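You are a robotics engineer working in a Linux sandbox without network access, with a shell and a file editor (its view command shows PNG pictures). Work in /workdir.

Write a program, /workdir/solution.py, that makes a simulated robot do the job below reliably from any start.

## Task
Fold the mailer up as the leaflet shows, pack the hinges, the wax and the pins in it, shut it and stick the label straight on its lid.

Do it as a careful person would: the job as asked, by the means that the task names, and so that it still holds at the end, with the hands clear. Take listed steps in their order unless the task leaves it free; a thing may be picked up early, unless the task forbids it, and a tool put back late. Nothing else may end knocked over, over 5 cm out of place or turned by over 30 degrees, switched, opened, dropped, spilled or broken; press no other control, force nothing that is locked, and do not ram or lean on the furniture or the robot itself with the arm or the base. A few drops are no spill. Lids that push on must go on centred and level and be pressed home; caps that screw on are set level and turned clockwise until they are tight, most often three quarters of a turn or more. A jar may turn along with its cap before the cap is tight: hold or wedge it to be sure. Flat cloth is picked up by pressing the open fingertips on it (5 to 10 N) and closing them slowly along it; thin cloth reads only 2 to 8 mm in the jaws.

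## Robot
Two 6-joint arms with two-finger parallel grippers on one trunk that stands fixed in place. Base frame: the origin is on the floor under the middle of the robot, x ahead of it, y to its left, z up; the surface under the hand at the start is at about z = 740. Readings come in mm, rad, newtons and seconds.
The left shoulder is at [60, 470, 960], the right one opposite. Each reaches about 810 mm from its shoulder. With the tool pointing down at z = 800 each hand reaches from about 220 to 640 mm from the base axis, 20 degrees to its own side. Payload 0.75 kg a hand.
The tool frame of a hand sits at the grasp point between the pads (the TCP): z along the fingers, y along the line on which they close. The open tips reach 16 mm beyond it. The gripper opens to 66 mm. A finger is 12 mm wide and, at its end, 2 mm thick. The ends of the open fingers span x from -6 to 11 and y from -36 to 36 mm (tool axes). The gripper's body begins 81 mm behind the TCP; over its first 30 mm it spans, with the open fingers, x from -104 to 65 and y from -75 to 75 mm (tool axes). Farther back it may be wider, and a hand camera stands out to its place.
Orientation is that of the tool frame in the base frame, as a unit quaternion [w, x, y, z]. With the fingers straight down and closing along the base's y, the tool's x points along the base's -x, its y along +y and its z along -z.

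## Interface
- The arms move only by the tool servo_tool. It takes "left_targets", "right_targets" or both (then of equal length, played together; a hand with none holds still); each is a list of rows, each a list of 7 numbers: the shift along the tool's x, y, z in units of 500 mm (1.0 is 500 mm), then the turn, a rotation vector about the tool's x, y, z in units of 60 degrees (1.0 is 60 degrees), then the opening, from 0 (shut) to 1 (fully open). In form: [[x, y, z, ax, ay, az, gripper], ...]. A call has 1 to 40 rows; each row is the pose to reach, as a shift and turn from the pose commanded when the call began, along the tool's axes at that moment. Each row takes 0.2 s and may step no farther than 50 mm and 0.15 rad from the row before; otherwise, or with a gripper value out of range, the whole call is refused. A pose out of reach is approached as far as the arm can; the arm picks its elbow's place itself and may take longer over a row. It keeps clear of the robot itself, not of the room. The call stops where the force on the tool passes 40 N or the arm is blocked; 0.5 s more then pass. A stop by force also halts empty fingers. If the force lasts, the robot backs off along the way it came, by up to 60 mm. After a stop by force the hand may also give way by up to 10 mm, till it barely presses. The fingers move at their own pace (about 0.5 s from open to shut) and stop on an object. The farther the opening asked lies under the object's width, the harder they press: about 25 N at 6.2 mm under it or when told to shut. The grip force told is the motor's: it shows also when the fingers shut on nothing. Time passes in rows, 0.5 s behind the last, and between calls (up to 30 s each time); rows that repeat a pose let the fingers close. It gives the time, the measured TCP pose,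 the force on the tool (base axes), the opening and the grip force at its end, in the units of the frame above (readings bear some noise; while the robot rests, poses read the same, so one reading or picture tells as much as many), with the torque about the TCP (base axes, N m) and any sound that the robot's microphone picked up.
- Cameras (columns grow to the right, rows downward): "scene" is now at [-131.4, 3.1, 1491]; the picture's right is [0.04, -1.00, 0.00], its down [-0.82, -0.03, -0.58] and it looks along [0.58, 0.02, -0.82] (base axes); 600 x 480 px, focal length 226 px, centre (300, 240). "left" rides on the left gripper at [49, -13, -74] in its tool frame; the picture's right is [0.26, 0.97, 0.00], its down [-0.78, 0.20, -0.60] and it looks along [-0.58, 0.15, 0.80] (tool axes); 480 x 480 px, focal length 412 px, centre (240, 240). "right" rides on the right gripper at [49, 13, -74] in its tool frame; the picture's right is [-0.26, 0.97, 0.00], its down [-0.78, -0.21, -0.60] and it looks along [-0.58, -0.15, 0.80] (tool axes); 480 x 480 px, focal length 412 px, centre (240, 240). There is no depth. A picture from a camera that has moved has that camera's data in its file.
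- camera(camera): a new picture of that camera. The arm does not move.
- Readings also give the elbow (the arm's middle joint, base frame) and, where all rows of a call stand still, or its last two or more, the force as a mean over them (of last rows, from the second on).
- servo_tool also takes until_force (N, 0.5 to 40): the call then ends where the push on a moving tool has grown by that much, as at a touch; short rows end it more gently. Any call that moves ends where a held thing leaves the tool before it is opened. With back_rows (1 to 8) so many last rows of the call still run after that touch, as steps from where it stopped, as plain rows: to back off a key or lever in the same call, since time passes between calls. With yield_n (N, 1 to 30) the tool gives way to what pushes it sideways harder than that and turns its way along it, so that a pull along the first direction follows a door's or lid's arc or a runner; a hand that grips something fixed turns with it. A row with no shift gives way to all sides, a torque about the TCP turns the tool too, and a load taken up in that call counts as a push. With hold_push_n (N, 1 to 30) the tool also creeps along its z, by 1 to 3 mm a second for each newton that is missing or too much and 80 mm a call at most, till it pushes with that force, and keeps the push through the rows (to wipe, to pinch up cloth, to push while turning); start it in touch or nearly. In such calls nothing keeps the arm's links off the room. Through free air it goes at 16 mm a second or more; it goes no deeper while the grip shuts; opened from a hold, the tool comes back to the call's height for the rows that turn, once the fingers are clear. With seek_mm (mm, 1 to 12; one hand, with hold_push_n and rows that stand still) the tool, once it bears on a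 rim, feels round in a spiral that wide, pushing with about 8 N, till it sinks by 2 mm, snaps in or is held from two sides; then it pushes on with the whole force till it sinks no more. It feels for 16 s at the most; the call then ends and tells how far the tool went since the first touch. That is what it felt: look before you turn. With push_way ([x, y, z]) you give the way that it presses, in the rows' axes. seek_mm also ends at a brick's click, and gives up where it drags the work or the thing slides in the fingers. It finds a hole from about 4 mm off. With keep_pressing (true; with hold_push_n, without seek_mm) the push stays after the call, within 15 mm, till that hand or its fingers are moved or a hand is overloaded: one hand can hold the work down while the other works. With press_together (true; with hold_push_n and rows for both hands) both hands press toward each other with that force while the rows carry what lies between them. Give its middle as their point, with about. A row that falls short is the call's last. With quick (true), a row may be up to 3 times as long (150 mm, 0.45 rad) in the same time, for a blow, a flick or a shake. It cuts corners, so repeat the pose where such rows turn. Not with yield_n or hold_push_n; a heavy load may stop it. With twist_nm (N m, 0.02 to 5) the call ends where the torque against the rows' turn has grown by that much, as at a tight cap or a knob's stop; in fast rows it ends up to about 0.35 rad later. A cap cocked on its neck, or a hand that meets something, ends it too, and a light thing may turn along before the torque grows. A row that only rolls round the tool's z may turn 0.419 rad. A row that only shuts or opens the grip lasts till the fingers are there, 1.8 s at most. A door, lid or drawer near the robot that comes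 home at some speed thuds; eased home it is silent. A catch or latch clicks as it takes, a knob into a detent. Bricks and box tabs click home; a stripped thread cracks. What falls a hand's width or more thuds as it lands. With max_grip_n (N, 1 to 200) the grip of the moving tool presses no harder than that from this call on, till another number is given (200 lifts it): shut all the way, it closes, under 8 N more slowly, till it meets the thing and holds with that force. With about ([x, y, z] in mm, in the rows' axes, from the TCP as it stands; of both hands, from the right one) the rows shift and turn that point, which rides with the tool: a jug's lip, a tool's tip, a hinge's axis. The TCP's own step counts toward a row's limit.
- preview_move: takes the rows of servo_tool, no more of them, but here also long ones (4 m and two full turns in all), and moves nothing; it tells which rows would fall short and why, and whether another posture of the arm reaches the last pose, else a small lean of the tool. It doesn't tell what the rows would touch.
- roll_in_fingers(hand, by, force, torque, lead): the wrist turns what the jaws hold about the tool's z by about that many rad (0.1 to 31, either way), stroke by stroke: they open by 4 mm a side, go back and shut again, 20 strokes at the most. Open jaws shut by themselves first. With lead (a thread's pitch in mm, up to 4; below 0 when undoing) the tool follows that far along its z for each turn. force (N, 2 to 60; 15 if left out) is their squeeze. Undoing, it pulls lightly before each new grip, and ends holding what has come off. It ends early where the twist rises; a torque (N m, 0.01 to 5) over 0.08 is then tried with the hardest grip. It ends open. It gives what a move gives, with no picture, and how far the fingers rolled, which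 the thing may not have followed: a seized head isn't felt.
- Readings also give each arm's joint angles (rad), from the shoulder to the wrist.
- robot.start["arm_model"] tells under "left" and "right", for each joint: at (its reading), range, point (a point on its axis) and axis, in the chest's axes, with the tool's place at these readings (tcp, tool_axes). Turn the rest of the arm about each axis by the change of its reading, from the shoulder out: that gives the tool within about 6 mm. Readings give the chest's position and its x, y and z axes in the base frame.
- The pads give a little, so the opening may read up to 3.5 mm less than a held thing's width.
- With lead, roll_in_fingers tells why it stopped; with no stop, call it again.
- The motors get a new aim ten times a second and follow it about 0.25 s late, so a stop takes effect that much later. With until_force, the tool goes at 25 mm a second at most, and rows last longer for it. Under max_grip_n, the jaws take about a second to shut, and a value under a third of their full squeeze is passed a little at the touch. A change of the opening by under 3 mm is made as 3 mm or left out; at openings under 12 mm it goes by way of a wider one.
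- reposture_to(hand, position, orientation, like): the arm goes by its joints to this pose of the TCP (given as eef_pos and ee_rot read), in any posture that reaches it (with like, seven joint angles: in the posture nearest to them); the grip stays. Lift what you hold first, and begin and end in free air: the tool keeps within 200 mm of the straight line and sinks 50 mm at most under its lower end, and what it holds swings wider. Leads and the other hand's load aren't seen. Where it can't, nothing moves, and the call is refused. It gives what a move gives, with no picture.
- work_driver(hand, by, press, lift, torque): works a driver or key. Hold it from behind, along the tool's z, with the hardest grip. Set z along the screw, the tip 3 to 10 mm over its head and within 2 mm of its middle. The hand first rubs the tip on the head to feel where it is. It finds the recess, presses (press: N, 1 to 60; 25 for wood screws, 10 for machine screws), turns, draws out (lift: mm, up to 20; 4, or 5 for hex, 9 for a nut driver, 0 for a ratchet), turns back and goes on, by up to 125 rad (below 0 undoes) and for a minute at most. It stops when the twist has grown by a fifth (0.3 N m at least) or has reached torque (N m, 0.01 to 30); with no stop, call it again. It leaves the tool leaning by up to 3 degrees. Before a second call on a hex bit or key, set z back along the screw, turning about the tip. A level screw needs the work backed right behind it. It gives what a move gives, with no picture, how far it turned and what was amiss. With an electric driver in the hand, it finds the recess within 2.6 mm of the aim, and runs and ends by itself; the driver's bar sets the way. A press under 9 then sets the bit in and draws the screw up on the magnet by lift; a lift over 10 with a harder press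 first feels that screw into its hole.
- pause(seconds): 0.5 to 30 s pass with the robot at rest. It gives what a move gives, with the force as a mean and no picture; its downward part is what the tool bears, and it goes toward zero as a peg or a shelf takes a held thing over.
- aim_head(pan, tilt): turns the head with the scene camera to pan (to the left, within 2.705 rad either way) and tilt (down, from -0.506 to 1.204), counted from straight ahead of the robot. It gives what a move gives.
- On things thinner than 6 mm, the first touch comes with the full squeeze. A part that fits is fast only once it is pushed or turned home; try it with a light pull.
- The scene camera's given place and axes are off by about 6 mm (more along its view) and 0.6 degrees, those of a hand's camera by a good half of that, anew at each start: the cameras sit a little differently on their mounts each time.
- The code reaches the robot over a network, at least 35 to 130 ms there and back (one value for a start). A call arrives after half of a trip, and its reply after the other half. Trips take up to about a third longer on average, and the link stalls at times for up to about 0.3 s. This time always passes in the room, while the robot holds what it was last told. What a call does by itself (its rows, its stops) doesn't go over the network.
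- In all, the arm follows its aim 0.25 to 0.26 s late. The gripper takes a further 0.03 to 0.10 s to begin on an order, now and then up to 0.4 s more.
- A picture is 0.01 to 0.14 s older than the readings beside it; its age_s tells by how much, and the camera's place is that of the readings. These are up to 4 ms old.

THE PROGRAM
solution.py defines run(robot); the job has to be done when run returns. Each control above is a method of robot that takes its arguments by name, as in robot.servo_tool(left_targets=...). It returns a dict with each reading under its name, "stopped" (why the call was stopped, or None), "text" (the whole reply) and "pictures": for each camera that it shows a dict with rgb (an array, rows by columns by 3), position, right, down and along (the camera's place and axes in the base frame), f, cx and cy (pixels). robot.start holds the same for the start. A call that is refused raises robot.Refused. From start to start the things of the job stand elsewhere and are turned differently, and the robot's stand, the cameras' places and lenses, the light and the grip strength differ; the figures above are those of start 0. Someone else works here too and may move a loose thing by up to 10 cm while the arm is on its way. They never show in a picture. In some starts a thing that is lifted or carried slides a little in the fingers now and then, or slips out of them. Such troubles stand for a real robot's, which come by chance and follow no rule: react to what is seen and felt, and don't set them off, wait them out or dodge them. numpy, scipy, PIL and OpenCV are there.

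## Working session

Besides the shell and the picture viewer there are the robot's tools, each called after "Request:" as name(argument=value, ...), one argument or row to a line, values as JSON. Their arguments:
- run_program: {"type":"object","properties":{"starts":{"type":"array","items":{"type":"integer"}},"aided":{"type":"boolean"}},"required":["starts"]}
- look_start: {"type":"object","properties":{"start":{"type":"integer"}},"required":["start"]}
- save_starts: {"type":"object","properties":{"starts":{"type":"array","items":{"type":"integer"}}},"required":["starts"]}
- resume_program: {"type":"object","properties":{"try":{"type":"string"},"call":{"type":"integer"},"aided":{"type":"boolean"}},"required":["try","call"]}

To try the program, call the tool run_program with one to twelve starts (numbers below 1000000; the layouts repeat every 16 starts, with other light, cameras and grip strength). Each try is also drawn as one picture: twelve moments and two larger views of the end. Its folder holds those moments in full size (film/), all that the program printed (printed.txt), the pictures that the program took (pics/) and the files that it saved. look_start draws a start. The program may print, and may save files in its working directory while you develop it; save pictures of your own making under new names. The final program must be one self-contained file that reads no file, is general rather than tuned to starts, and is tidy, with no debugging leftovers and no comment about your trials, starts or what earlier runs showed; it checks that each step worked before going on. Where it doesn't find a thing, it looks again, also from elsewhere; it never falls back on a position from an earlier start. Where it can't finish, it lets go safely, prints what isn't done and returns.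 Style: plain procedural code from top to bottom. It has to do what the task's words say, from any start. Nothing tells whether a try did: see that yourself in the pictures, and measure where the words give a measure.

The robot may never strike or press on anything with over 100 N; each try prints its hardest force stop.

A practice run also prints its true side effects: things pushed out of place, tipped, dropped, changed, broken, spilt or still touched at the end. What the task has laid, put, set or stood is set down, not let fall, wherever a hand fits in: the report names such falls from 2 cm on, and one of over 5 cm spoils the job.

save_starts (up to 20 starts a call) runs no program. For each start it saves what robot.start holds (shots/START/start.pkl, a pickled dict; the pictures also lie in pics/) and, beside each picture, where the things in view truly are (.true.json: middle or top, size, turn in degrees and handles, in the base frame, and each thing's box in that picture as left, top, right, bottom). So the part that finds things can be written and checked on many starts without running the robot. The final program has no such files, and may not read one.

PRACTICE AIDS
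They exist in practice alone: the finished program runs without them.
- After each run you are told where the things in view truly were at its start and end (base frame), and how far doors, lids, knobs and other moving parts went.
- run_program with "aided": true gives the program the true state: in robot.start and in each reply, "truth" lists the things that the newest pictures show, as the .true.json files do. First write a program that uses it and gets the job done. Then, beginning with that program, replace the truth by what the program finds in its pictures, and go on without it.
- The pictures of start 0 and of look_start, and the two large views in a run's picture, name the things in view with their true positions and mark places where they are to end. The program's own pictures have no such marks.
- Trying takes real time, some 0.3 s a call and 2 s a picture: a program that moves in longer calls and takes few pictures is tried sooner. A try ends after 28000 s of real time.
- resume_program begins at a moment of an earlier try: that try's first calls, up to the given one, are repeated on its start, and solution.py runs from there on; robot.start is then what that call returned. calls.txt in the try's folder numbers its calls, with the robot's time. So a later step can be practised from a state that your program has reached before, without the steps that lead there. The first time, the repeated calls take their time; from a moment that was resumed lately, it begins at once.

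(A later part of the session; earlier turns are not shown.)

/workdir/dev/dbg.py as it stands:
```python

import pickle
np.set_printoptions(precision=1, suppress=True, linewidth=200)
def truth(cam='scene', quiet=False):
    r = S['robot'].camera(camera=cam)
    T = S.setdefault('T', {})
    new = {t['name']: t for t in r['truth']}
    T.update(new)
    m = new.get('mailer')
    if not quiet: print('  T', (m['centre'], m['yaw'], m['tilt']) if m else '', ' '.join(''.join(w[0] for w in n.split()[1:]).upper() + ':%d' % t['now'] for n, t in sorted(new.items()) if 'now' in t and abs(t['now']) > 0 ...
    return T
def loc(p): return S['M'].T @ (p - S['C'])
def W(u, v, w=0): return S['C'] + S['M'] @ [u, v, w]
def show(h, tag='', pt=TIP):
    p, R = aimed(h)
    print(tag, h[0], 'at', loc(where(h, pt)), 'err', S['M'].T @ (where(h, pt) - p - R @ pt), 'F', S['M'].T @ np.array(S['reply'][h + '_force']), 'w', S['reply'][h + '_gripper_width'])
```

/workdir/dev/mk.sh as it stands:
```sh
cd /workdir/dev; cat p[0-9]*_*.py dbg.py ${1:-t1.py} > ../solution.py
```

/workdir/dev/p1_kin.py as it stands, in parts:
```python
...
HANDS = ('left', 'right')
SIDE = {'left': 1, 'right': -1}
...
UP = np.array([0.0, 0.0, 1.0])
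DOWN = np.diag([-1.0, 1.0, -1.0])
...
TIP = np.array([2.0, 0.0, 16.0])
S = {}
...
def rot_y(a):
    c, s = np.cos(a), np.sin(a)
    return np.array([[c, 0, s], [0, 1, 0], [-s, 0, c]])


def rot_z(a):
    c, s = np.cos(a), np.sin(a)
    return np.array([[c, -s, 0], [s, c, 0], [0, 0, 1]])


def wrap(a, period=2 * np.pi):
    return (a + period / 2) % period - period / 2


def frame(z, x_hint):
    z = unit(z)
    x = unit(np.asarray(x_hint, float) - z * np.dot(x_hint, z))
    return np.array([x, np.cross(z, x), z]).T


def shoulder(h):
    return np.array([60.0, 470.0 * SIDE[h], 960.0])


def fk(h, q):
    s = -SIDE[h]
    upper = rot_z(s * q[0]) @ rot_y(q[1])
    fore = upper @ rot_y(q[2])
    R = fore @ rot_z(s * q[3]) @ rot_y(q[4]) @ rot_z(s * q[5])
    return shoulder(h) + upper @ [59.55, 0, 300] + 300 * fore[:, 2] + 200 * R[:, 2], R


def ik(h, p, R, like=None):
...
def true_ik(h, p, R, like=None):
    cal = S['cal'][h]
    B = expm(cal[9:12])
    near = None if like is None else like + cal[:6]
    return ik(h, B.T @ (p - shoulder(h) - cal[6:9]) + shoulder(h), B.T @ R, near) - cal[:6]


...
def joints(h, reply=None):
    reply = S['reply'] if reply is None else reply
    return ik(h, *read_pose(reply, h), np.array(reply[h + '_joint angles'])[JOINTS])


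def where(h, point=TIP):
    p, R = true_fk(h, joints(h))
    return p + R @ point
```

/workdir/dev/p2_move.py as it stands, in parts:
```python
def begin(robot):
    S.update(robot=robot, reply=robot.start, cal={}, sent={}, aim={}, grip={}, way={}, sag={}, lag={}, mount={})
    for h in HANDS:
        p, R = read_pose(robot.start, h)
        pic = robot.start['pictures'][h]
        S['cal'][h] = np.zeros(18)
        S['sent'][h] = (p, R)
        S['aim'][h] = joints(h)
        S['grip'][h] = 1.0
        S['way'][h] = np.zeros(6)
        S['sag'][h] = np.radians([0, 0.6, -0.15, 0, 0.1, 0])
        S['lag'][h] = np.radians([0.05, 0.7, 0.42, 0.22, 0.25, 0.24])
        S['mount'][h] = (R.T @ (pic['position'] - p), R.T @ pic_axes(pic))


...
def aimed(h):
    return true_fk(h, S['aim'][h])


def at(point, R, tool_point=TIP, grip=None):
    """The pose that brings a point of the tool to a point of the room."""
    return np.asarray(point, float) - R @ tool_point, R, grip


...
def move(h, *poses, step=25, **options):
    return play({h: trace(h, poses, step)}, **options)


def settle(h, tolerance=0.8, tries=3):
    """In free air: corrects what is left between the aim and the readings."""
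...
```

Request:
run_program(
  starts=[7],
  aided=true,
)

```text
start 7: the program ran to its end; ended at 82 s after 75 calls; force stops 0; side effects: none; picture: runs/008_start7/film.png
truly, at the start (base frame, mm): mailer middle [365.0, 29.0, 741.0], turned -107.0 degrees; hinges middle [320.0, 397.0, 753.0], turned -41.0 degrees; mailer inside top [369.0, 28.0, 743.0], turned -107.0 degrees; wax middle [482.0, 465.0, 750.0], turned -83.0 degrees; pins middle [619.0, 186.0, 752.0], turned 80.0 degrees; label middle [417.0, -301.0, 815.0], turned -75.0 degrees; mailer left inner wall middle [420.0, 207.0, 741.0], turned to 0.0 degrees (shut 90.0, open 0.0); mailer left wall top middle [411.0, 179.0, 741.0], turned to 0.0 degrees (shut 90.0, open 0.0); mailer left front ear middle [324.0, 166.0, 741.0], turned to -0.0 degrees (shut 90.0, open 0.0); mailer left outer wall middle [402.0, 149.0, 741.0], turned to -0.0 degrees (shut 90.0, open 0.0); mailer right front ear middle [253.0, -61.0, 741.0], turned to -0.0 degrees (shut 90.0, open 0.0); mailer right outer wall middle [327.0, -92.0, 741.0], turned to -0.0 degrees (shut 90.0, open 0.0); mailer front wall middle [287.0, 53.0, 741.0], turned to 0.0 degrees (shut 90.0, open 0.0); mailer right wall top middle [318.0, -121.0, 741.0], turned to 0.0 degrees (shut 90.0, open 0.0); mailer left back ear middle [477.0, 118.0, 741.0], turned to 0.0 degrees (shut 90.0, open 0.0); mailer right inner wall middle [309.0, -150.0, 741.0], turned to 0.0 degrees (shut 90.0, open 0.0)
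truly, at the end (base frame, mm): mailer middle [371.0, 34.0, 742.0], turned -107.0 degrees; hinges middle [320.0, 397.0, 753.0], turned -41.0 degrees; mailer inside top [375.0, 32.0, 743.0], turned -107.0 degrees; wax middle [482.0, 465.0, 750.0], turned -83.0 degrees; pins middle [619.0, 186.0, 752.0], turned 80.0 degrees; label middle [417.0, -301.0, 815.0], turned -75.0 degrees; label feeder middle [464.0, -288.0, 777.0], turned -75.0 degrees; mailer left front ear middle [330.0, 170.0, 742.0], turned to 0.0 degrees (shut 90.0, open 0.0); mailer right inner wall middle [316.0, -145.0, 742.0], turned to -0.0 degrees (shut 90.0, open 0.0); mailer left inner wall middle [426.0, 212.0, 742.0], turned to -0.0 degrees (shut 90.0, open 0.0); mailer left wall top middle [418.0, 183.0, 742.0], turned to 0.0 degrees (shut 90.0, open 0.0); mailer left outer wall middle [408.0, 154.0, 742.0], turned to 0.0 degrees (shut 90.0, open 0.0); mailer right wall top middle [325.0, -116.0, 742.0], turned to 0.0 degrees (shut 90.0, open 0.0); mailer right outer wall middle [334.0, -87.0, 742.0], turned to 0.0 degrees (shut 90.0, open 0.0); mailer right back ear middle [413.0, -103.0, 742.0], turned to 0.0 degrees (shut 90.0, open 0.0); mailer front wall middle [294.0, 57.0, 742.0], turned to 0.0 degrees (shut 90.0, open 0.0)
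truly, parts that move: mailer left inner wall turns from 90 (shut) to 0 (open) degrees: 0 at the start, 0 to 0 on the way, -0 at the end; mailer left wall top turns from 90 (shut) to 0 (open) degrees: 0 at the start, 0 to 0 on the way, 0 at the end; mailer left front ear turns from 90 (shut) to 0 (open) degrees: -0 at the start, -0 to -0 on the way, 0 at the end; mailer left outer wall turns from 90 (shut) to 0 (open) degrees: -0 at the start, -0 to -0 on the way, 0 at the end; mailer right front ear turns from 90 (shut) to 0 (open) degrees: -0 at the start, -0 to -0 on the way, 0 at the end; mailer right outer wall turns from 90 (shut) to 0 (open) degrees: -0 at the start, -0 to -0 on the way, 0 at the end; mailer front wall turns from 90 (shut) to 0 (open) degrees: 0 at the start, 0 to 0 on the way, 0 at the end; mailer right wall top turns from 90 (shut) to 0 (open) degrees: 0 at the start, 0 to 0 on the way, 0 at the end
  1.3] w 0.0
down 6 l at [-79.5  -0.6   6.5] err [ 0.5 -0.6  0.5] F [-1.7 -5.2  1.5] w 0.0
down 4 l at [-79.1   0.4   3.9] err [ 0.9  0.4 -0.1] F [-2.  -3.8  2.5] w 0.0
down 2 l at [-78.7   1.    2.9] err [1.3 1.  0.9] F [-0.6 -4.   2.3] w 0.0
down 0 l at [-78.2   1.9   2.6] err [1.8 1.9 2.6] F [-2.5 -4.9  6.9] w 0.0
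down -2 l at [-77.9   2.2   2.3] err [2.1 2.2 4.3] F [-2.  -4.8  9.1] w 0.0
down -5 l at [-76.8   4.3   2.4] err [3.2 4.3 7.4] F [-5.1 -9.  14.2] w 0.0
down -10 l at [-76.4   5.2   2.3] err [ 3.6  5.2 12.3] F [ -6.7 -10.1  21.2] w 0.0
 l at [-80.8  -1.8   6. ] err [-0.8 -1.8 -4. ] F [ 2.4  5.1 -3.9] w 0.0
 r at [ 60.2   0.2 104.7] err [0.2 0.2 4.7] F [ 4.7 -0.7  2.4] w 0.0
 r at [59.5 -0.4 33.5] err [-0.5 -0.4  3.5] F [0.3 1.  1.9] w 0.0
    settled r at [60.6  0.8 29.5] err [ 0.6  0.8 -0.5] F [ 0.3 -0.2  1.5] w 0.0
 r at [59.8 40.5 30.2] err [-0.2  0.5  0.2] F [ 5.4 -2.7  2.2] w 0.0
    settled r at [59.8 40.5 30.2] err [-0.2  0.5  0.2] F [ 5.4 -2.7  2.2] w 0.0
 r at [31.8 41.3 48.9] err [ 1.8  1.3 -1.1] F [ 6.7 -1.9  1.1] w 0.0
    settled r at [31.2 38.  47.7] err [ 1.2 -2.  -2.3] F [-5.9  1.9 -3.4] w 0.0
 r at [ 29.7 -20.   50.6] err [-0.3 -0.   0.6] F [-6.5  2.9 -3.2] w 0.0
    settled r at [ 29.7 -20.   50.6] err [-0.3 -0.   0.6] F [-6.5  2.9 -3.2] w 0.0
 r at [ 30.3 -20.2  22. ] err [ 0.3 -0.2  2. ] F [-1.8 -0.3  2. ] w 0.0
    settled r at [ 29.8 -20.5  20.7] err [-0.2 -0.5  0.7] F [ 4.7 -1.2  1.6] w 0.0
 r at [ 80.  -19.5  18.2] err [ 0.   0.5 -1.8] F [-6.7  1.5 -3.2] w 0.0
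    settled r at [ 80.4 -20.   20.3] err [ 0.4 -0.   0.3] F [ 5.5 -0.8  1.7] w 0.0
 r at [ 80.1 -20.7  26.8] err [ 0.1 -0.7 -3.2] F [-0.2  0.3 -3.9] w 0.0
    settled r at [ 80.2 -19.9  31. ] err [0.2 0.1 1. ] F [ 3.3 -1.3  0.1] w 0.0
 r at [80.5 -1.2 12.6] err [ 0.5 -1.2  2.6] F [ 5.2 -1.2  2.4] w 0.0
    settled r at [79.4  0.2 10.1] err [-0.6  0.2  0.1] F [-3.2  0.3  0.1] w 0.0
down 6 r at [80.6  0.2  5.5] err [ 0.6  0.2 -0.5] F [0.8 0.7 2.3] w 0.0
down 4 r at [80.8 -0.2  4.4] err [ 0.8 -0.2  0.4] F [ 2.1 -0.6  3.6] w 0.0
down 2 r at [79.8 -0.   3.9] err [-0.2 -0.   1.9] F [ 5.4 -2.2  7.1] w 0.0
down 0 r at [78.6  0.   4.1] err [-1.4  0.   4.1] F [ 6.5 -1.6  9.7] w 0.0
down -2 r at [76.2  0.7  4. ] err [-3.8  0.7  6. ] F [ 6.6 -1.9  9.2] w 0.0
down -5 r at [74.1  1.4  3.7] err [-5.9  1.4  8.7] F [ 9.1 -1.6 13.6] w 0.0
down -10 r at [70.7  2.3  3.9] err [-9.3  2.3 13.9] F [10.7 -1.9 18.6] w 0.0
 r at [78.4  0.   6.6] err [-1.6  0.  -3.4] F [-4.4  0.7 -4.2] w 0.0
```

```bash
cd /workdir/dev; sed -i 's/np.radians(\[0.05, 0.7, 0.42, 0.22, 0.25, 0.24\])/np.radians([0.05, 0.9, 0.5, 0.22, 0.27, 0.24])/' p2_move.py
cat >> dbg.py <<'EOF'
def ang():
    new = {t['name']: t for t in S['reply'].get('truth', [])}
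    m = new.get('mailer')
    return (str((m['centre'], m['yaw'], m['tilt'])) if m else '') + ' ' + ' '.join(''.join(w[0] for w in n.split()[1:]).upper() + ':%d' % t['now'] for n, t in sorted(new.items()) if 'now' in t and abs(t['now']) > 0.5)
def show(h, tag='', pt=TIP):
    p, R = aimed(h)
    print(tag, h[0], 'at', loc(where(h, pt)), 'err', S['M'].T @ (where(h, pt) - p - R @ pt), 'F', S['M'].T @ np.array(S['reply'][h + '_force']), ang(), S['reply'].get('sound', ''))
EOF
cat > t1.py <<'EOF'

def run(robot):
    begin(robot)
    c = pickle.load(open('/workdir/dev/cals.pkl', 'rb'))[7]
    S['cal'] = {h: c[h] for h in HANDS}; S['C'], S['M'] = c['pose']; M = S['M']
    move('right', at([300, -300, 1000], DOWN))
    move('left', at([300, 300, 1000], DOWN))
    R = frame(M @ [-0.35, 0.1, -0.9], [-1, 0, 0])
    move('right', at(W(-20, 0, 100), R, grip=0), at(W(-20, 0, 10), R)); settle('right'); move('right', at(W(-20, 0, -3), R)); show('right')
    h = 'left'
    e = np.radians(50)
    R = frame(M @ [np.cos(e), 0, -np.sin(e)], [-1, 0, 0])
    ft = np.array([2, -34 * np.sign(R[2, 1]), 16.])
    move(h, at(W(-225, 0, 100), R, ft, 1), at(W(-225, 0, 8), R, ft)); settle(h); truth('left'); show(h, '', ft)
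    for u, w in ((-225, -1), (-218, -1), (-213, -1), (-210, -1), (-207, -1), (-207, 2), (-206, 5), (-204, 10), (-196, 12), (-190, 20)):
        move(h, at(W(u, 0, w), R, ft)); show(h, (u, w), ft)
    truth('left'); truth()
    move(h, at(W(-240, 0, 20), R, ft)); show(h)
    truth('left')
    R = frame(M @ [0.17, 0, -1], [-1, 0, 0])
    move(h, at(W(-240, 0, 20), R, grip=0), at(W(-225, 0, 8), R)); settle(h); show(h)
    for u, w in ((-225, -1), (-218, -1), (-213, -1), (-210, -1), (-210, 2), (-210, 5), (-209, 10), (-206, 20), (-200, 30)):
        move(h, at(W(u, 0, w), R)); show(h, (u, w))
    truth()
EOF
sh mk.sh
```

```text
(no output)
```

Request:
run_program(
  starts=[7],
  aided=true,
)

```text
start 7: the program ran to its end; ended at 35 s after 35 calls; force stops 0; side effects: parcel is still touched; picture: runs/009_start7/film.png
truly, at the start (base frame, mm): mailer middle [365.0, 29.0, 741.0], turned -107.0 degrees; hinges middle [320.0, 397.0, 753.0], turned -41.0 degrees; mailer inside top [369.0, 28.0, 743.0], turned -107.0 degrees; wax middle [482.0, 465.0, 750.0], turned -83.0 degrees; pins middle [619.0, 186.0, 752.0], turned 80.0 degrees; label middle [417.0, -301.0, 815.0], turned -75.0 degrees; mailer left inner wall middle [420.0, 207.0, 741.0], turned to 0.0 degrees (shut 90.0, open 0.0); mailer left wall top middle [411.0, 179.0, 741.0], turned to 0.0 degrees (shut 90.0, open 0.0); mailer left front ear middle [324.0, 166.0, 741.0], turned to -0.0 degrees (shut 90.0, open 0.0); mailer left outer wall middle [402.0, 149.0, 741.0], turned to -0.0 degrees (shut 90.0, open 0.0); mailer right front ear middle [253.0, -61.0, 741.0], turned to -0.0 degrees (shut 90.0, open 0.0); mailer right outer wall middle [327.0, -92.0, 741.0], turned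 to -0.0 degrees (shut 90.0, open 0.0); mailer front wall middle [287.0, 53.0, 741.0], turned to 0.0 degrees (shut 90.0, open 0.0); mailer right wall top middle [318.0, -121.0, 741.0], turned to 0.0 degrees (shut 90.0, open 0.0); mailer left back ear middle [477.0, 118.0, 741.0], turned to 0.0 degrees (shut 90.0, open 0.0); mailer right inner wall middle [309.0, -150.0, 741.0], turned to 0.0 degrees (shut 90.0, open 0.0)
truly, at the end (base frame, mm): mailer middle [365.0, 23.0, 741.0], turned -108.0 degrees; hinges middle [320.0, 397.0, 753.0], turned -41.0 degrees; mailer inside top [369.0, 22.0, 743.0], turned -108.0 degrees; wax middle [482.0, 465.0, 750.0], turned -83.0 degrees; pins middle [619.0, 186.0, 752.0], turned 80.0 degrees; mailer left inner wall middle [422.0, 201.0, 743.0], turned to 0.2 degrees (shut 90.0, open 0.0); mailer left wall top middle [413.0, 172.0, 742.0], turned to 0.1 degrees (shut 90.0, open 0.0); mailer back wall middle [443.0, -2.0, 741.0], turned to -0.0 degrees (shut 90.0, open 0.0); mailer front wall middle [288.0, 47.0, 742.0], turned to 0.0 degrees (shut 90.0, open 0.0); mailer left outer wall middle [404.0, 143.0, 742.0], turned to 0.6 degrees (shut 90.0, open 0.0); mailer left back ear middle [478.0, 112.0, 742.0], turned to 0.0 degrees (shut 90.0, open 0.0); mailer left front ear middle [325.0, 160.0, 742.0], turned to 0.0 degrees (shut 90.0, open 0.0); mailer right outer wall middle [327.0, -97.0, 742.0], turned to 0.0 degrees (shut 90.0, open 0.0); mailer lid middle [519.0, -26.0, 741.0], turned to 0.0 degrees (shut 90.0, open 0.0); mailer right back ear middle [406.0, -114.0, 742.0], turned to 0.0 degrees (shut 90.0, open 0.0); mailer right front ear middle [253.0, -66.0, 742.0], turned to 0.0 degrees (shut 90.0, open 0.0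)
truly, parts that move: mailer left inner wall turns from 90 (shut) to 0 (open) degrees: 0 at the start, 0 to 7.5 on the way, 0.2 at the end; mailer left wall top turns from 90 (shut) to 0 (open) degrees: 0 at the start, 0 to 7.5 on the way, 0.1 at the end; mailer left front ear turns from 90 (shut) to 0 (open) degrees: -0 at the start, -0 to -0 on the way, 0 at the end; mailer left outer wall turns from 90 (shut) to 0 (open) degrees: -0 at the start, -0 to 1.5 on the way, 0.6 at the end; mailer right front ear turns from 90 (shut) to 0 (open) degrees: -0 at the start, -0 to -0 on the way, 0 at the end; mailer right outer wall turns from 90 (shut) to 0 (open) degrees: -0 at the start, -0 to -0 on the way, 0 at the end; mailer front wall turns from 90 (shut) to 0 (open) degrees: 0 at the start, 0 to 0 on the way, 0 at the end; mailer right wall top turns from 90 (shut) to 0 (open) degrees: 0 at the start, 0 to 0 on the way, 0 at the end
3.0, 741.0], -107.0, 0)  
(-213, -1) l at [-223.9    1.3    0.7] err [-10.9   1.3   1.7] F [-6.2 -6.3 11.5] ([367.0, 33.0, 741.0], -107.0, 0)  
(-210, -1) l at [-223.5    1.6    0.9] err [-13.5   1.6   1.9] F [-9.2 -9.7 14.9] ([367.0, 33.0, 741.0], -107.0, 0)  
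(-207, -1) l at [-223.4    1.8    1. ] err [-16.4   1.8   2. ] F [ -9.9 -12.5  15.9] ([367.0, 33.0, 741.0], -107.0, 0)  
(-207, 2) l at [-219.1    2.3    1.1] err [-12.1   2.3  -0.9] F [-5.   3.4 -3.8] ([367.0, 33.0, 741.0], -107.0, 0)  
(-206, 5) l at [-219.     2.6    3.7] err [-13.    2.6  -1.3] F [-6.4  5.7 -3.8] ([367.0, 33.0, 741.0], -108.0, 0) LIW:0 LWT:0 
(-204, 10) l at [-218.3    2.8    8.3] err [-14.3   2.8  -1.7] F [-5.3  4.  -3.6] ([367.0, 32.0, 741.0], -108.0, 0) LIW:2 LOW:1 LWT:2 
(-196, 12) l at [-216.9    4.6    8.7] err [-20.9   4.6  -3.3] F [-8.6  2.  -2.7] ([367.0, 31.0, 741.0], -108.0, 0) LIW:3 LOW:0 LWT:2 
(-190, 20) l at [-208.9    5.3   18.8] err [-18.9   5.3  -1.2] F [-4.1  2.1 -3.2] ([366.0, 25.0, 741.0], -108.0, 0) LIW:7 LOW:1 LWT:7 
  T ([366.0, 25.0, 741.0], -108.0, 0) LIW:7 LOW:1 LWT:7
  T ([366.0, 24.0, 741.0], -108.0, 0) LIW:7 LOW:1 LWT:7
 l at [-213.9    9.4   41.2] err [ 0.8  1.5 -0.1] F [ 0.6 -4.9  1.8] ([365.0, 23.0, 741.0], -108.0, 0)  
  T ([365.0, 23.0, 741.0], -108.0, 0) 
 l at [-225.3   -0.1    7.6] err [-0.3 -0.1 -0.4] F [-0.1  5.8 -3.4] ([365.0, 23.0, 741.0], -108.0, 0)  
(-225, -1) l at [-224.6    0.2   -0.4] err [0.4 0.2 0.6] F [-1.8 -0.  10.4] ([365.0, 23.0, 741.0], -108.0, 0)  
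(-218, -1) l at [-224.3    0.4   -0.3] err [-6.3  0.4  0.7] F [ -4.7 -10.4  11.2] ([365.0, 23.0, 741.0], -108.0, 0)  
(-213, -1) l at [-223.3    1.5   -0.2] err [-10.3   1.5   0.8] F [ -5.3 -12.   10.3] ([365.0, 23.0, 741.0], -108.0, 0)  
(-210, -1) l at [-223.2    1.6   -0.2] err [-13.2   1.6   0.8] F [-5.9 -8.1 10.1] ([365.0, 23.0, 741.0], -108.0, 0)  
(-210, 2) l at [-210.7    0.3    0.8] err [-0.7  0.3 -1.2] F [-0.9 -0.4 -3.6] ([365.0, 23.0, 741.0], -108.0, 0)  
(-210, 5) l at [-210.7    0.8    3.9] err [-0.7  0.8 -1.1] F [ 0.5 -0.3 -3.3] ([365.0, 23.0, 741.0], -108.0, 0) LOW:0 
(-209, 10) l at [-210.7    1.2    9.5] err [-1.7  1.2 -0.5] F [-0.8 -1.2 -4.2] ([365.0, 23.0, 741.0], -108.0, 0) LOW:0 
(-206, 20) l at [-207.6    1.2   21.6] err [-1.6  1.2  1.6] F [-0.2 -0.8 -3.8] ([365.0, 23.0, 741.0], -108.0, 0) LOW:0 
(-200, 30) l at [-202.6    0.6   30.6] err [-2.6  0.6  0.6] F [ 0.5  0.7 -3.9] ([365.0, 23.0, 741.0], -108.0, 0) LOW:0 
  T ([365.0, 23.0, 741.0], -108.0, 0) LOW:0
```

```bash
cd /workdir; cat $(ls -d runs/* | tail -1)/printed.txt | head -12
```

```text
 r at [-25.    1.9   4.3] err [-5.   1.9  7.3] F [ 7.3 -1.9  6.4] ([367.0, 32.0, 741.0], -107.0, 0)  
  T ([367.0, 33.0, 741.0], -107.0, 0) 
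 l at [-224.7    0.     7.4] err [ 0.3  0.  -0.6] F [ 0.6 -7.1  3.1] ([367.0, 33.0, 741.0], -107.0, 0)  
(-225, -1) l at [-224.2    0.5    1. ] err [0.8 0.5 2. ] F [-2.  -6.   6.6] ([367.0, 33.0, 741.0], -107.0, 0)  
(-218, -1) l at [-223.9    1.2    0.7] err [-5.9  1.2  1.7] F [-3.9 -4.3  9. ] ([367.0, 33.0, 741.0], -107.0, 0)  
(-213, -1) l at [-223.9    1.3    0.7] err [-10.9   1.3   1.7] F [-6.2 -6.3 11.5] ([367.0, 33.0, 741.0], -107.0, 0)  
(-210, -1) l at [-223.5    1.6    0.9] err [-13.5   1.6   1.9] F [-9.2 -9.7 14.9] ([367.0, 33.0, 741.0], -107.0, 0)  
(-207, -1) l at [-223.4    1.8    1. ] err [-16.4   1.8   2. ] F [ -9.9 -12.5  15.9] ([367.0, 33.0, 741.0], -107.0, 0)  
(-207, 2) l at [-219.1    2.3    1.1] err [-12.1   2.3  -0.9] F [-5.   3.4 -3.8] ([367.0, 33.0, 741.0], -107.0, 0)  
(-206, 5) l at [-219.     2.6    3.7] err [-13.    2.6  -1.3] F [-6.4  5.7 -3.8] ([367.0, 33.0, 741.0], -108.0, 0) LIW:0 LWT:0 
(-204, 10) l at [-218.3    2.8    8.3] err [-14.3   2.8  -1.7] F [-5.3  4.  -3.6] ([367.0, 32.0, 741.0], -108.0, 0) LIW:2 LOW:1 LWT:2 
(-196, 12) l at [-216.9    4.6    8.7] err [-20.9   4.6  -3.3] F [-8.6  2.  -2.7] ([367.0, 31.0, 741.0], -108.0, 0) LIW:3 LOW:0 LWT:2 
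```

```bash
cd /workdir/dev; cat >> dbg.py <<'EOF'
LOG = []
_play = play
def play(rows, **o):
    ok = _play(rows, **o)
    for h in rows:
        LOG.append((h, ik(h, *S['sent'][h], joints(h)), joints(h), S['reply'][h + '_force'], S['reply'][h + '_torque'], S['way'][h].copy()))
    return ok
def sync():
    m = {t['name']: t for t in S['reply']['truth']}
    loc_ = {'back wall': (0, 54), 'front wall': (0, -54), 'left outer wall': (-98, 0), 'right outer wall': (98, 0)}
    k = [n for n in loc_ if 'mailer ' + n in m]
    t = m['mailer']; S['C'] = np.r_[t['centre'][:2], 740.]
    y = np.radians(t['yaw'])
    if abs(wrap(y - np.arctan2(S['M'][1, 0], S['M'][0, 0]))) > np.radians(0.7): S['M'] = rot_z(y)
EOF
cat > t1.py <<'EOF'

def run(robot):
    begin(robot)
    c = pickle.load(open('/workdir/dev/cals.pkl', 'rb'))[7]
    S['cal'] = {h: c[h] for h in HANDS}; S['C'], S['M'] = c['pose']; M = S['M']
    move('right', at([300, -300, 1000], DOWN))
    move('left', at([300, 300, 1000], DOWN))
    R = frame(M @ [-0.55, -0.1, -0.8], [-1, 0, 0])
    move('right', at(W(45, 25, 100), R, grip=0), at(W(45, 25, 10), R)); settle('right'); move('right', at(W(45, 25, -6), R)); show('right')
    h = 'left'
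    e = np.radians(60)
    R = frame(M @ [0, np.cos(e), -np.sin(e)], M @ [-1, 0, 0])
    print(np.degrees(true_ik(h, *at(W(-50, -110, 0), R)[:2])))
    ft = np.array([2, -33 * np.sign(R[2, 1]), 16.])
    move(h, at(W(-50, -115, 100), R, ft, 1)); truth('scene')
    def arc(a, r): return at(W(-50, -54 - r * np.cos(np.radians(a)), 1.4 + r * np.sin(np.radians(a))), R, ft)
    for top in (30, 60, 90):
        sync()
        move(h, at(W(-50, -113, 30), R, ft), at(W(-50, -113, 8), R, ft)); settle(h)
        move(h, at(W(-50, -113, -1), R, ft)); show(h, 'down', ft)
        move(h, at(W(-50, -102, -1), R, ft)); show(h, 'in', ft)
        for a in [3, 6] + list(range(15, top + 1, 15)):
            move(h, arc(a, 48)); show(h, a, ft)
        move(h, arc(top, 75)); show(h, 'off', ft)
        move(h, arc(top / 2, 75), arc(20, 75))
        if {t['name']: t for t in S['reply']['truth']}['mailer front wall']['now'] > 12: break
    move(h, arc(10, 75), arc(5, 60), arc(8, 42))
    for top in (60, 90, 110, 130, 150):
        move(h, *[arc(a, 42) for a in range(20, top + 1, 10)]); show(h, top, ft)
        move(h, *[arc(a, 42) for a in range(top, 19, -10)]); show(h, 'back', ft)
    S['reply'] = robot.pause(seconds=10); show(h)
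    truth()
    pickle.dump(LOG, open('log.pkl', 'wb'))
EOF
sh mk.sh
```

```text
(no output)
```

Request:
run_program(
  starts=[7],
  aided=true,
)

```text
start 7: the program ran to its end; ended at 92 s after 64 calls; force stops 0; side effects: parcel is still touched; picture: runs/010_start7/film.png
truly, at the start (base frame, mm): mailer middle [365.0, 29.0, 741.0], turned -107.0 degrees; hinges middle [320.0, 397.0, 753.0], turned -41.0 degrees; mailer inside top [369.0, 28.0, 743.0], turned -107.0 degrees; wax middle [482.0, 465.0, 750.0], turned -83.0 degrees; pins middle [619.0, 186.0, 752.0], turned 80.0 degrees; label middle [417.0, -301.0, 815.0], turned -75.0 degrees; mailer left inner wall middle [420.0, 207.0, 741.0], turned to 0.0 degrees (shut 90.0, open 0.0); mailer left wall top middle [411.0, 179.0, 741.0], turned to 0.0 degrees (shut 90.0, open 0.0); mailer left front ear middle [324.0, 166.0, 741.0], turned to -0.0 degrees (shut 90.0, open 0.0); mailer left outer wall middle [402.0, 149.0, 741.0], turned to -0.0 degrees (shut 90.0, open 0.0); mailer right front ear middle [253.0, -61.0, 741.0], turned to -0.0 degrees (shut 90.0, open 0.0); mailer right outer wall middle [327.0, -92.0, 741.0], turned to -0.0 degrees (shut 90.0, open 0.0); mailer front wall middle [287.0, 53.0, 741.0], turned to 0.0 degrees (shut 90.0, open 0.0); mailer right wall top middle [318.0, -121.0, 741.0], turned to 0.0 degrees (shut 90.0, open 0.0); mailer left back ear middle [477.0, 118.0, 741.0], turned to 0.0 degrees (shut 90.0, open 0.0); mailer right inner wall middle [309.0, -150.0, 741.0], turned to 0.0 degrees (shut 90.0, open 0.0)
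truly, at the end (base frame, mm): mailer middle [376.0, 34.0, 741.0], turned -110.0 degrees; hinges middle [320.0, 397.0, 753.0], turned -41.0 degrees; mailer inside top [379.0, 33.0, 743.0], turned -110.0 degrees; wax middle [482.0, 465.0, 750.0], turned -83.0 degrees; pins middle [619.0, 186.0, 752.0], turned 80.0 degrees; label middle [417.0, -301.0, 815.0], turned -75.0 degrees; mailer front wall middle [300.0, 63.0, 741.0], turned to 0.0 degrees (shut 90.0, open 0.0); mailer back wall middle [452.0, 6.0, 741.0], turned to 0.0 degrees (shut 90.0, open 0.0); mailer right outer wall middle [332.0, -84.0, 742.0], turned to 0.0 degrees (shut 90.0, open 0.0); mailer right back ear middle [410.0, -105.0, 742.0], turned to 0.0 degrees (shut 90.0, open 0.0); mailer right wall top middle [321.0, -113.0, 742.0], turned to -0.0 degrees (shut 90.0, open 0.0); mailer left outer wall middle [419.0, 153.0, 741.0], turned to -0.0 degrees (shut 90.0, open 0.0); mailer right front ear middle [259.0, -49.0, 742.0], turned to 0.0 degrees (shut 90.0, open 0.0); mailer right inner wall middle [311.0, -141.0, 742.0], turned to -0.0 degrees (shut 90.0, open 0.0); mailer left wall top middle [430.0, 181.0, 741.0], turned to 0.0 degrees (shut 90.0, open 0.0); mailer lid middle [527.0, -22.0, 741.0], turned to -0.0 degrees (shut 90.0, open 0.0)
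truly, parts that move: mailer left inner wall turns from 90 (shut) to 0 (open) degrees: 0 at the start, 0 to 0 on the way, 0 at the end; mailer left wall top turns from 90 (shut) to 0 (open) degrees: 0 at the start, 0 to 0 on the way, 0 at the end; mailer left front ear turns from 90 (shut) to 0 (open) degrees: -0 at the start, -0 to -0 on the way, 0 at the end; mailer left outer wall turns from 90 (shut) to 0 (open) degrees: -0 at the start, -0 to -0 on the way, -0 at the end; mailer right front ear turns from 90 (shut) to 0 (open) degrees: -0 at the start, -0 to -0 on the way, 0 at the end; mailer right outer wall turns from 90 (shut) to 0 (open) degrees: -0 at the start, -0 to -0 on the way, 0 at the end; mailer front wall turns from 90 (shut) to 0 (open) degrees: 0 at the start, 0 to 0 on the way, 0 at the end; mailer right wall top turns from 90 (shut) to 0 (open) degrees: 0 at the start, 0 to 0 on the way, -0 at the end
[-0.6 -0.4 -4.7] ([374.0, 34.0, 741.0], -109.0, 0)  
off l at [-47.5 -90.8  67.4] err [2.5 0.7 1. ] F [ 3.6  3.9 -3.4] ([374.0, 34.0, 741.0], -109.0, 0)  
down l at [ -50.5 -112.9   -0.5] err [-0.5  0.1  0.5] F [-4.9 -6.1 10.5] ([374.0, 34.0, 741.0], -109.0, 0)  
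in l at [ -49.4 -111.2   -0.5] err [ 0.6 -9.2  0.5] F [-14.6 -21.2  27.1] ([374.0, 34.0, 741.0], -109.0, 0)  
3 l at [ -48.4 -105.6    1.8] err [ 1.6 -3.7 -2.1] F [-0.8 -2.1 -2.9] ([375.0, 34.0, 741.0], -110.0, 0)  
6 l at [ -49.3 -101.7    5.2] err [ 0.7  0.  -1.2] F [-1.1  0.6 -3.7] ([376.0, 34.0, 741.0], -110.0, 0)  
15 l at [ -48.6 -100.6   14.3] err [ 1.4 -0.3  0.5] F [-0.1 -0.6 -3.1] ([376.0, 34.0, 741.0], -110.0, 0)  
30 l at [-48.  -95.8  26. ] err [ 2.  -0.2  0.6] F [-0.7 -0.4 -4. ] ([376.0, 34.0, 741.0], -110.0, 0)  
45 l at [-49.2 -88.6  35.1] err [ 0.8 -0.7 -0.3] F [-1.  -1.2 -4.6] ([376.0, 34.0, 741.0], -110.0, 0)  
60 l at [-49.  -77.7  43.2] err [1.  0.3 0.2] F [-0.8  0.2 -4.2] ([376.0, 34.0, 741.0], -110.0, 0)  
75 l at [-50.2 -66.5  45.4] err [-0.2 -0.1 -2.4] F [-3.5 -2.5  1.2] ([376.0, 34.0, 741.0], -110.0, 0)  
90 l at [-50.3 -55.1  45.4] err [-0.3 -1.1 -4. ] F [-2.9 -5.   1.5] ([376.0, 34.0, 741.0], -110.0, 0)  
off l at [-49.7 -55.6  75.4] err [ 0.3 -1.6 -1. ] F [ 0.  -0.1 -3.2] ([376.0, 34.0, 741.0], -110.0, 0)  
60 l at [-48.6 -76.1  37.2] err [ 1.4 -1.1 -0.6] F [-0.7 -0.2 -4.2] ([376.0, 34.0, 741.0], -110.0, 0)  
back l at [-51.6 -94.4  14.8] err [-1.6 -1.  -1. ] F [0.8 0.6 2.6] ([376.0, 34.0, 741.0], -110.0, 0)  
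90 l at [-49.5 -56.2  39.9] err [ 0.5 -2.2 -3.5] F [-3.7 -4.1  1.1] ([376.0, 34.0, 741.0], -110.0, 0)  
back l at [-53.1 -94.7  13.4] err [-3.1 -1.3 -2.4] F [-0.2  0.   2.1] ([376.0, 34.0, 741.0], -110.0, 0)  
110 l at [-49.7 -42.3  37.5] err [ 0.3 -2.6 -3.4] F [-3.2 -4.2  0.1] ([376.0, 34.0, 741.0], -110.0, 0)  
back l at [-51.1 -92.9  14.5] err [-1.1  0.6 -1.3] F [0.2 0.4 1.8] ([376.0, 34.0, 741.0], -110.0, 0)  
130 l at [-50.  -29.2  31.1] err [-0.  -2.2 -2.5] F [-2.5 -4.7  1.3] ([376.0, 34.0, 741.0], -110.0, 0)  
back l at [-51.6 -94.6  12.5] err [-1.6 -1.2 -3.2] F [ 1.3 -0.6  2.1] ([376.0, 34.0, 741.0], -110.0, 0)  
150 l at [-49.6 -17.8  20.2] err [ 0.4 -0.1 -2.2] F [-3.6 -4.   2.9] ([376.0, 34.0, 741.0], -110.0, 0)  
back l at [-51.8 -92.7  14. ] err [-1.8  0.7 -1.7] F [1.  0.4 2.3] ([376.0, 34.0, 741.0], -110.0, 0)  
 l at [-53.6 -65.7  28.4] err [-2.8 -0.8 -3.9] F [-0.5  1.   1.6] ([376.0, 34.0, 741.0], -110.0, 0)  
  T ([376.0, 34.0, 741.0], -110.0, 0)
```

```bash
cd /workdir; cat $(ls -d runs/* | tail -1)/printed.txt | head -n -16
```

```text
 r at [40.3 26.1  3.6] err [-4.7  1.1  9.6] F [ 7.9 -2.7 13.9] ([369.0, 33.0, 741.0], -107.0, 0)  
[ 69.7  29.4 121.2 -62.9  25.8  26. ]
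  T ([369.0, 34.0, 741.0], -107.0, 0) 
down l at [ -49.7 -112.5   -0.3] err [0.3 0.5 0.7] F [-4.8 -4.8  8.1] ([370.0, 34.0, 741.0], -108.0, 0)  
in l at [ -46.  -107.2   -0.5] err [ 4.  -5.2  0.5] F [-4.7 -8.3  8.7] ([370.0, 34.0, 741.0], -108.0, 0)  
3 l at [ -49.4 -102.     6.4] err [ 0.6 -0.   2.5] F [-0.5  1.6 -3.6] ([372.0, 34.0, 741.0], -108.0, 0)  
6 l at [ -49.8 -101.8    9. ] err [ 0.2 -0.1  2.6] F [-0.6  0.5 -3.4] ([372.0, 34.0, 741.0], -108.0, 0)  
15 l at [ -49.2 -100.6   16. ] err [ 0.8 -0.2  2.2] F [ 0.3 -0.5 -3.9] ([372.0, 34.0, 741.0], -108.0, 0)  
30 l at [-49.3 -97.1  26.9] err [ 0.7 -1.6  1.5] F [ 0.4 -0.2 -4.1] ([372.0, 34.0, 741.0], -108.0, 0)  
off l at [ -51.5 -119.3   39.1] err [-1.5 -0.3  0.2] F [ 3.3  3.6 -3.5] ([372.0, 34.0, 741.0], -108.0, 0)  
down l at [ -51.  -113.4    0.9] err [-1.  -0.4  1.9] F [0.7 0.2 2.5] ([372.0, 34.0, 741.0], -108.0, 0)  
in l at [ -48.1 -109.6   -0.5] err [ 1.9 -7.6  0.5] F [-11.3 -19.1  20.9] ([372.0, 34.0, 741.0], -108.0, 0)  
3 l at [ -50.3 -101.4    5.5] err [-0.3  0.5  1.5] F [ 0.1  1.3 -3.8] ([374.0, 34.0, 741.0], -109.0, 0)  
6 l at [ -50.  -101.1    8.4] err [0.  0.7 2. ] F [ 0.5 -0.2 -4.4] ([374.0, 34.0, 741.0], -109.0, 0)  
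15 l at [-47.9 -99.7  18.1] err [2.1 0.7 4.3] F [ 1.  -0.3 -3.1] ([374.0, 34.0, 741.0], -109.0, 0)  
30 l at [-49.5 -95.8  28.2] err [ 0.5 -0.2  2.8] F [-0.  -1.3 -4.2] ([374.0, 34.0, 741.0], -109.0, 0)  
45 l at [-48.4 -88.4  38.4] err [ 1.6 -0.5  3. ] F [ 0.5  0.7 -3.7] ([374.0, 34.0, 741.0], -109.0, 0)  
60 l at [-48.6 -78.3  45.7] err [ 1.4 -0.3  2.7] F [-0.6 -0.4 -4.7] ([374.0, 34.0, 741.0], -109.0, 0)  
off l at [-47.5 -90.8  67.4] err [2.5 0.7 1. ] F [ 3.6  3.9 -3.4] ([374.0, 34.0, 741.0], -109.0, 0)  
down l at [ -50.5 -112.9   -0.5] err [-0.5  0.1  0.5] F [-4.9 -6.1 10.5] ([374.0, 34.0, 741.0], -109.0, 0)  
in l at [ -49.4 -111.2   -0.5] err [ 0.6 -9.2  0.5] F [-14.6 -21.2  27.1] ([374.0, 34.0, 741.0], -109.0, 0)  
3 l at [ -48.4 -105.6    1.8] err [ 1.6 -3.7 -2.1] F [-0.8 -2.1 -2.9] ([375.0, 34.0, 741.0], -110.0, 0)  
6 l at [ -49.3 -101.7    5.2] err [ 0.7  0.  -1.2] F [-1.1  0.6 -3.7] ([376.0, 34.0, 741.0], -110.0, 0)  
15 l at [ -48.6 -100.6   14.3] err [ 1.4 -0.3  0.5] F [-0.1 -0.6 -3.1] ([376.0, 34.0, 741.0], -110.0, 0)  
30 l at [-48.  -95.8  26. ] err [ 2.  -0.2  0.6] F [-0.7 -0.4 -4. ] ([376.0, 34.0, 741.0], -110.0, 0)  
45 l at [-49.2 -88.6  35.1] err [ 0.8 -0.7 -0.3] F [-1.  -1.2 -4.6] ([376.0, 34.0, 741.0], -110.0, 0)  
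```

```bash
cd /workdir/dev; pip list 2>/dev/null | head -20; which gcc g++ cc; cat >> p1_kin.py <<'EOF'

def jacobian(h, q, point=np.zeros(3)):
    """How a point of the tool moves (mm) and the tool turns for each joint's radian."""
    s = -SIDE[h]
    upper = rot_z(s * q[0]) @ rot_y(q[1])
    fore = upper @ rot_y(q[2])
    rolled = fore @ rot_z(s * q[3])
    p, R = fk(h, q)
    elbow, wrist = shoulder(h) + upper @ [59.55, 0, 300], p - 200 * R[:, 2]
    axes = np.array([s * UP, upper[:, 1], upper[:, 1], s * fore[:, 2], rolled[:, 1], s * R[:, 2]])
    pivots = np.array([shoulder(h), shoulder(h), elbow, wrist, wrist, wrist])
    return np.vstack([np.cross(axes, p + R @ point - pivots).T, axes.T])

EOF
cat > stiff.py <<'EOF'
exec(open('p1_kin.py').read())
import pickle,sys
np.set_printoptions(precision=2, suppress=True, linewidth=200)
L = pickle.load(open('/workdir/runs/010_start7/log.pkl', 'rb'))
X=[];Y=[]
for h,qc,q,F,T,way in L:
    if h!='left': continue
    J=jacobian(h,q); tau=J[:3].T@F/1000+J[3:].T@T
    X.append(q-qc); Y.append(tau)
X=np.array(X);Y=np.array(Y)
for j in range(6):
    A=np.c_[X[:,j],np.ones(len(X))]; c=np.linalg.lstsq(A,Y[:,j],rcond=None)[0]
    print(j,'K',c[0].round(1),'zero at deg',np.degrees(-c[1]/c[0]).round(2),'sd',np.std(Y[:,j]-A@c).round(3))
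for x,y,l in list(zip(X,Y,[l for l in L if l[0]=='left']))[:24]: print(np.degrees(x),y,l[5])
EOF
python3 stiff.py
```

```text
0 K 31.0 zero at deg -0.1 sd 0.312
1 K 85.5 zero at deg 0.12 sd 0.869
2 K 135.9 zero at deg -0.16 sd 0.751
3 K -2.6 zero at deg 1.89 sd 0.186
4 K 65.0 zero at deg 0.1 sd 0.569
5 K 2.0 zero at deg 0.9 sd 0.082
[-0.06  0.5  -0.4  -0.32 -0.29 -0.23] [ 0.17 -0.   -1.46  0.15 -1.14  0.03] [-1. -1.  1.  1.  1.  1.]
[-0.09 -0.29  0.44 -0.52  0.46  0.9 ] [-0.37  0.45  1.8   0.28  0.96  0.06] [ 1.  1. -1. -1. -1. -1.]
[-0.14 -0.33 -0.6  -0.69  0.4   0.31] [-0.13 -0.72 -0.51 -0.18  0.05 -0.06] [-0.52  1.    1.   -1.   -1.    1.  ]
[-0.24 -0.22 -0.12 -0.7   0.45  0.4 ] [-0.36  0.09  1.08  0.09  0.42 -0.04] [ 1.    1.    0.16  1.   -1.   -1.  ]
[-0.23  1.08  0.4  -0.83  0.43  0.7 ] [0.23 1.45 0.89 0.21 0.01 0.03] [ 1.   -0.79 -0.91 -1.   -1.    1.  ]
[-0.22 -0.27  0.12 -0.66  0.37  0.13] [-0.39 -0.1   1.48  0.12  0.6  -0.04] [ 0.96  1.   -0.91  1.   -0.79 -1.  ]
[-0.19 -0.41  0.04  0.31  0.84 -1.  ] [-0.35 -1.82  1.36  0.19  1.09 -0.04] [ 1.  1. -1. -1. -1.  1.]
[ 0.86 -0.64  0.64 -1.16  0.6   0.6 ] [ 0.61 -1.53  2.29  0.43  1.05 -0.1 ] [-1.  1. -1.  1. -1. -1.]
[-0.13  0.94  0.15 -0.31 -0.03 -0.13] [-0.48  1.31  0.44 -0.03 -0.08 -0.05] [-1.   -1.   -0.52  1.    1.   -1.  ]
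[-0.11  0.97  0.16  0.16  0.27 -0.68] [-0.2   1.38  0.75  0.06 -0.07 -0.04] [-1.  -1.  -0.8  1.   1.  -1. ]
[ 0.02  1.11  0.14 -0.05  0.41 -0.34] [ 0.36  1.61  0.92  0.16 -0.23 -0.05] [-1. -1. -1.  1.  1. -1.]
[ 0.    0.97  0.63 -0.71 -0.17  0.44] [ 0.26  1.69  0.92  0.15 -0.15 -0.04] [-1. -1. -1.  1.  1. -1.]
[-0.41  1.14 -0.33 -0.93 -0.2   0.28] [ 0.21  0.58 -1.24 -0.17 -0.85 -0.02] [ 1. -1.  1.  1.  1.  1.]
[-0.03  0.84  0.59 -1.12 -0.02  0.82] [-0.07  1.55  0.78  0.07 -0.07 -0.05] [-1. -1. -1.  1.  1. -1.]
[-0.4  -0.47  0.43 -0.52  0.04  0.15] [ 0.08 -0.5   0.67  0.13  0.44  0.02] [-0.52  1.    0.25 -1.   -1.    1.  ]
[-0.33 -0.29  0.42 -0.67  0.18  0.34] [-0.38 -0.06  1.09  0.18  0.42  0.04] [ 1.    0.95 -1.   -1.    1.    1.  ]
[-0.14  1.39 -0.73 -0.57  0.48  0.11] [ 0.26  0.78 -0.86 -0.11 -0.45 -0.02] [-0.55 -1.    1.    0.91 -1.   -0.8 ]
[-0.14  0.44 -0.47 -0.89 -0.07  0.47] [ 0.33 -0.26 -1.01 -0.08 -0.56  0.02] [-1.   -0.13  1.   -1.    0.97  1.  ]
[-0.21 -0.84  0.17 -0.31  0.51 -0.02] [ 0.03 -1.1  -0.77 -0.07  0.09  0.06] [-0.8   1.   -0.01 -1.   -1.    1.  ]
[ 0.97 -0.8   0.89 -0.22  0.91 -1.14] [ 1.3  -3.89  5.23  0.91  2.24 -0.31] [-1.  1. -1.  1. -1. -1.]
[-0.06  1.27 -0.1  -0.27  0.51 -0.31] [-0.25  1.4   0.43  0.09 -0.2   0.02] [-1.   -1.   -0.52  1.    1.   -1.  ]
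[-0.06  1.17  0.16 -0.66  0.36  0.26] [ 0.3   1.76  0.86  0.17 -0.28 -0.02] [-1.   -1.   -0.82  1.    1.   -1.  ]
[-0.01  0.84  0.24 -0.38  0.13  0.1 ] [ 0.52  1.2   0.5   0.09 -0.28 -0.06] [-1. -1. -1.  1.  1. -1.]
[-0.02  0.92  0.54 -0.97  0.03  0.61] [ 0.43  1.85  1.32  0.24 -0.14 -0.03] [-1. -1. -1.  1.  1. -1.]which: no gcc in (/usr/local/sbin:/usr/local/bin:/usr/sbin:/usr/bin:/sbin:/bin)
which: no g++ in (/usr/local/sbin:/usr/local/bin:/usr/sbin:/usr/bin:/sbin:/bin)
which: no cc in (/usr/local/sbin:/usr/local/bin:/usr/sbin:/usr/bin:/sbin:/bin)
```

```bash
cd /workdir/dev; cat > t1.py <<'EOF'

def run(robot):
    begin(robot)
    c = pickle.load(open('/workdir/dev/cals.pkl', 'rb'))[7]
    S['cal'] = {h: c[h] for h in HANDS}; S['C'], S['M'] = c['pose']; M = S['M']
    np.set_printoptions(precision=2)
    move('right', at([300, -300, 1000], DOWN))
    move('left', at([300, 300, 1000], DOWN))
    h = 'left'
    R = frame([0.1, -0.1, -1], [-1, 0, 0])
    move(h, at([380, 270, 790], R, grip=0))
    q0 = S['aim'][h].copy(); print(np.degrees(q0))
    S['lag'][h] = S['lag'][h] * 0; S['sag'][h] = S['sag'][h] * 0
    def go(q, tag):
        play({h: [(q, 0)] * 2})
        J = jacobian(h, joints(h)); F = np.array(S['reply'][h + '_force']); T = np.array(S['reply'][h + '_torque'])
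        print(tag, np.degrees(joints(h) - q), J[:3].T @ F / 1000 + J[3:].T @ T, F)
    for d in (-2, 0, 0.4, 0.8, 1.2, 0.8, 0.4, 0, -0.4, -0.8, -1.2, -1.6, -1.2, -0.8, -0.4, 0, 0.4, 0.8, 1.2):
        go(q0 + np.radians(d) * np.array([1, 1, -1, 1, 1, 1]), d)
    for x, y, z in ((0, 0, 0), (0, 0, -10), (0, 0, -15), (0, 0, -20), (0, 0, -25), (5, 0, -25), (10, 0, -25), (0, 0, -25), (-10, 0, -25), (0, 0, -25), (0, 10, -25), (0, -10, -25), (0, 0, 20)):
        go(true_ik(h, *at([380 + x, 270 + y, 745 + z], R)[:2], q0), (x, y, z))
    pickle.dump(LOG, open('log.pkl', 'wb'))
EOF
sh mk.sh
```

```text
(no output)
```

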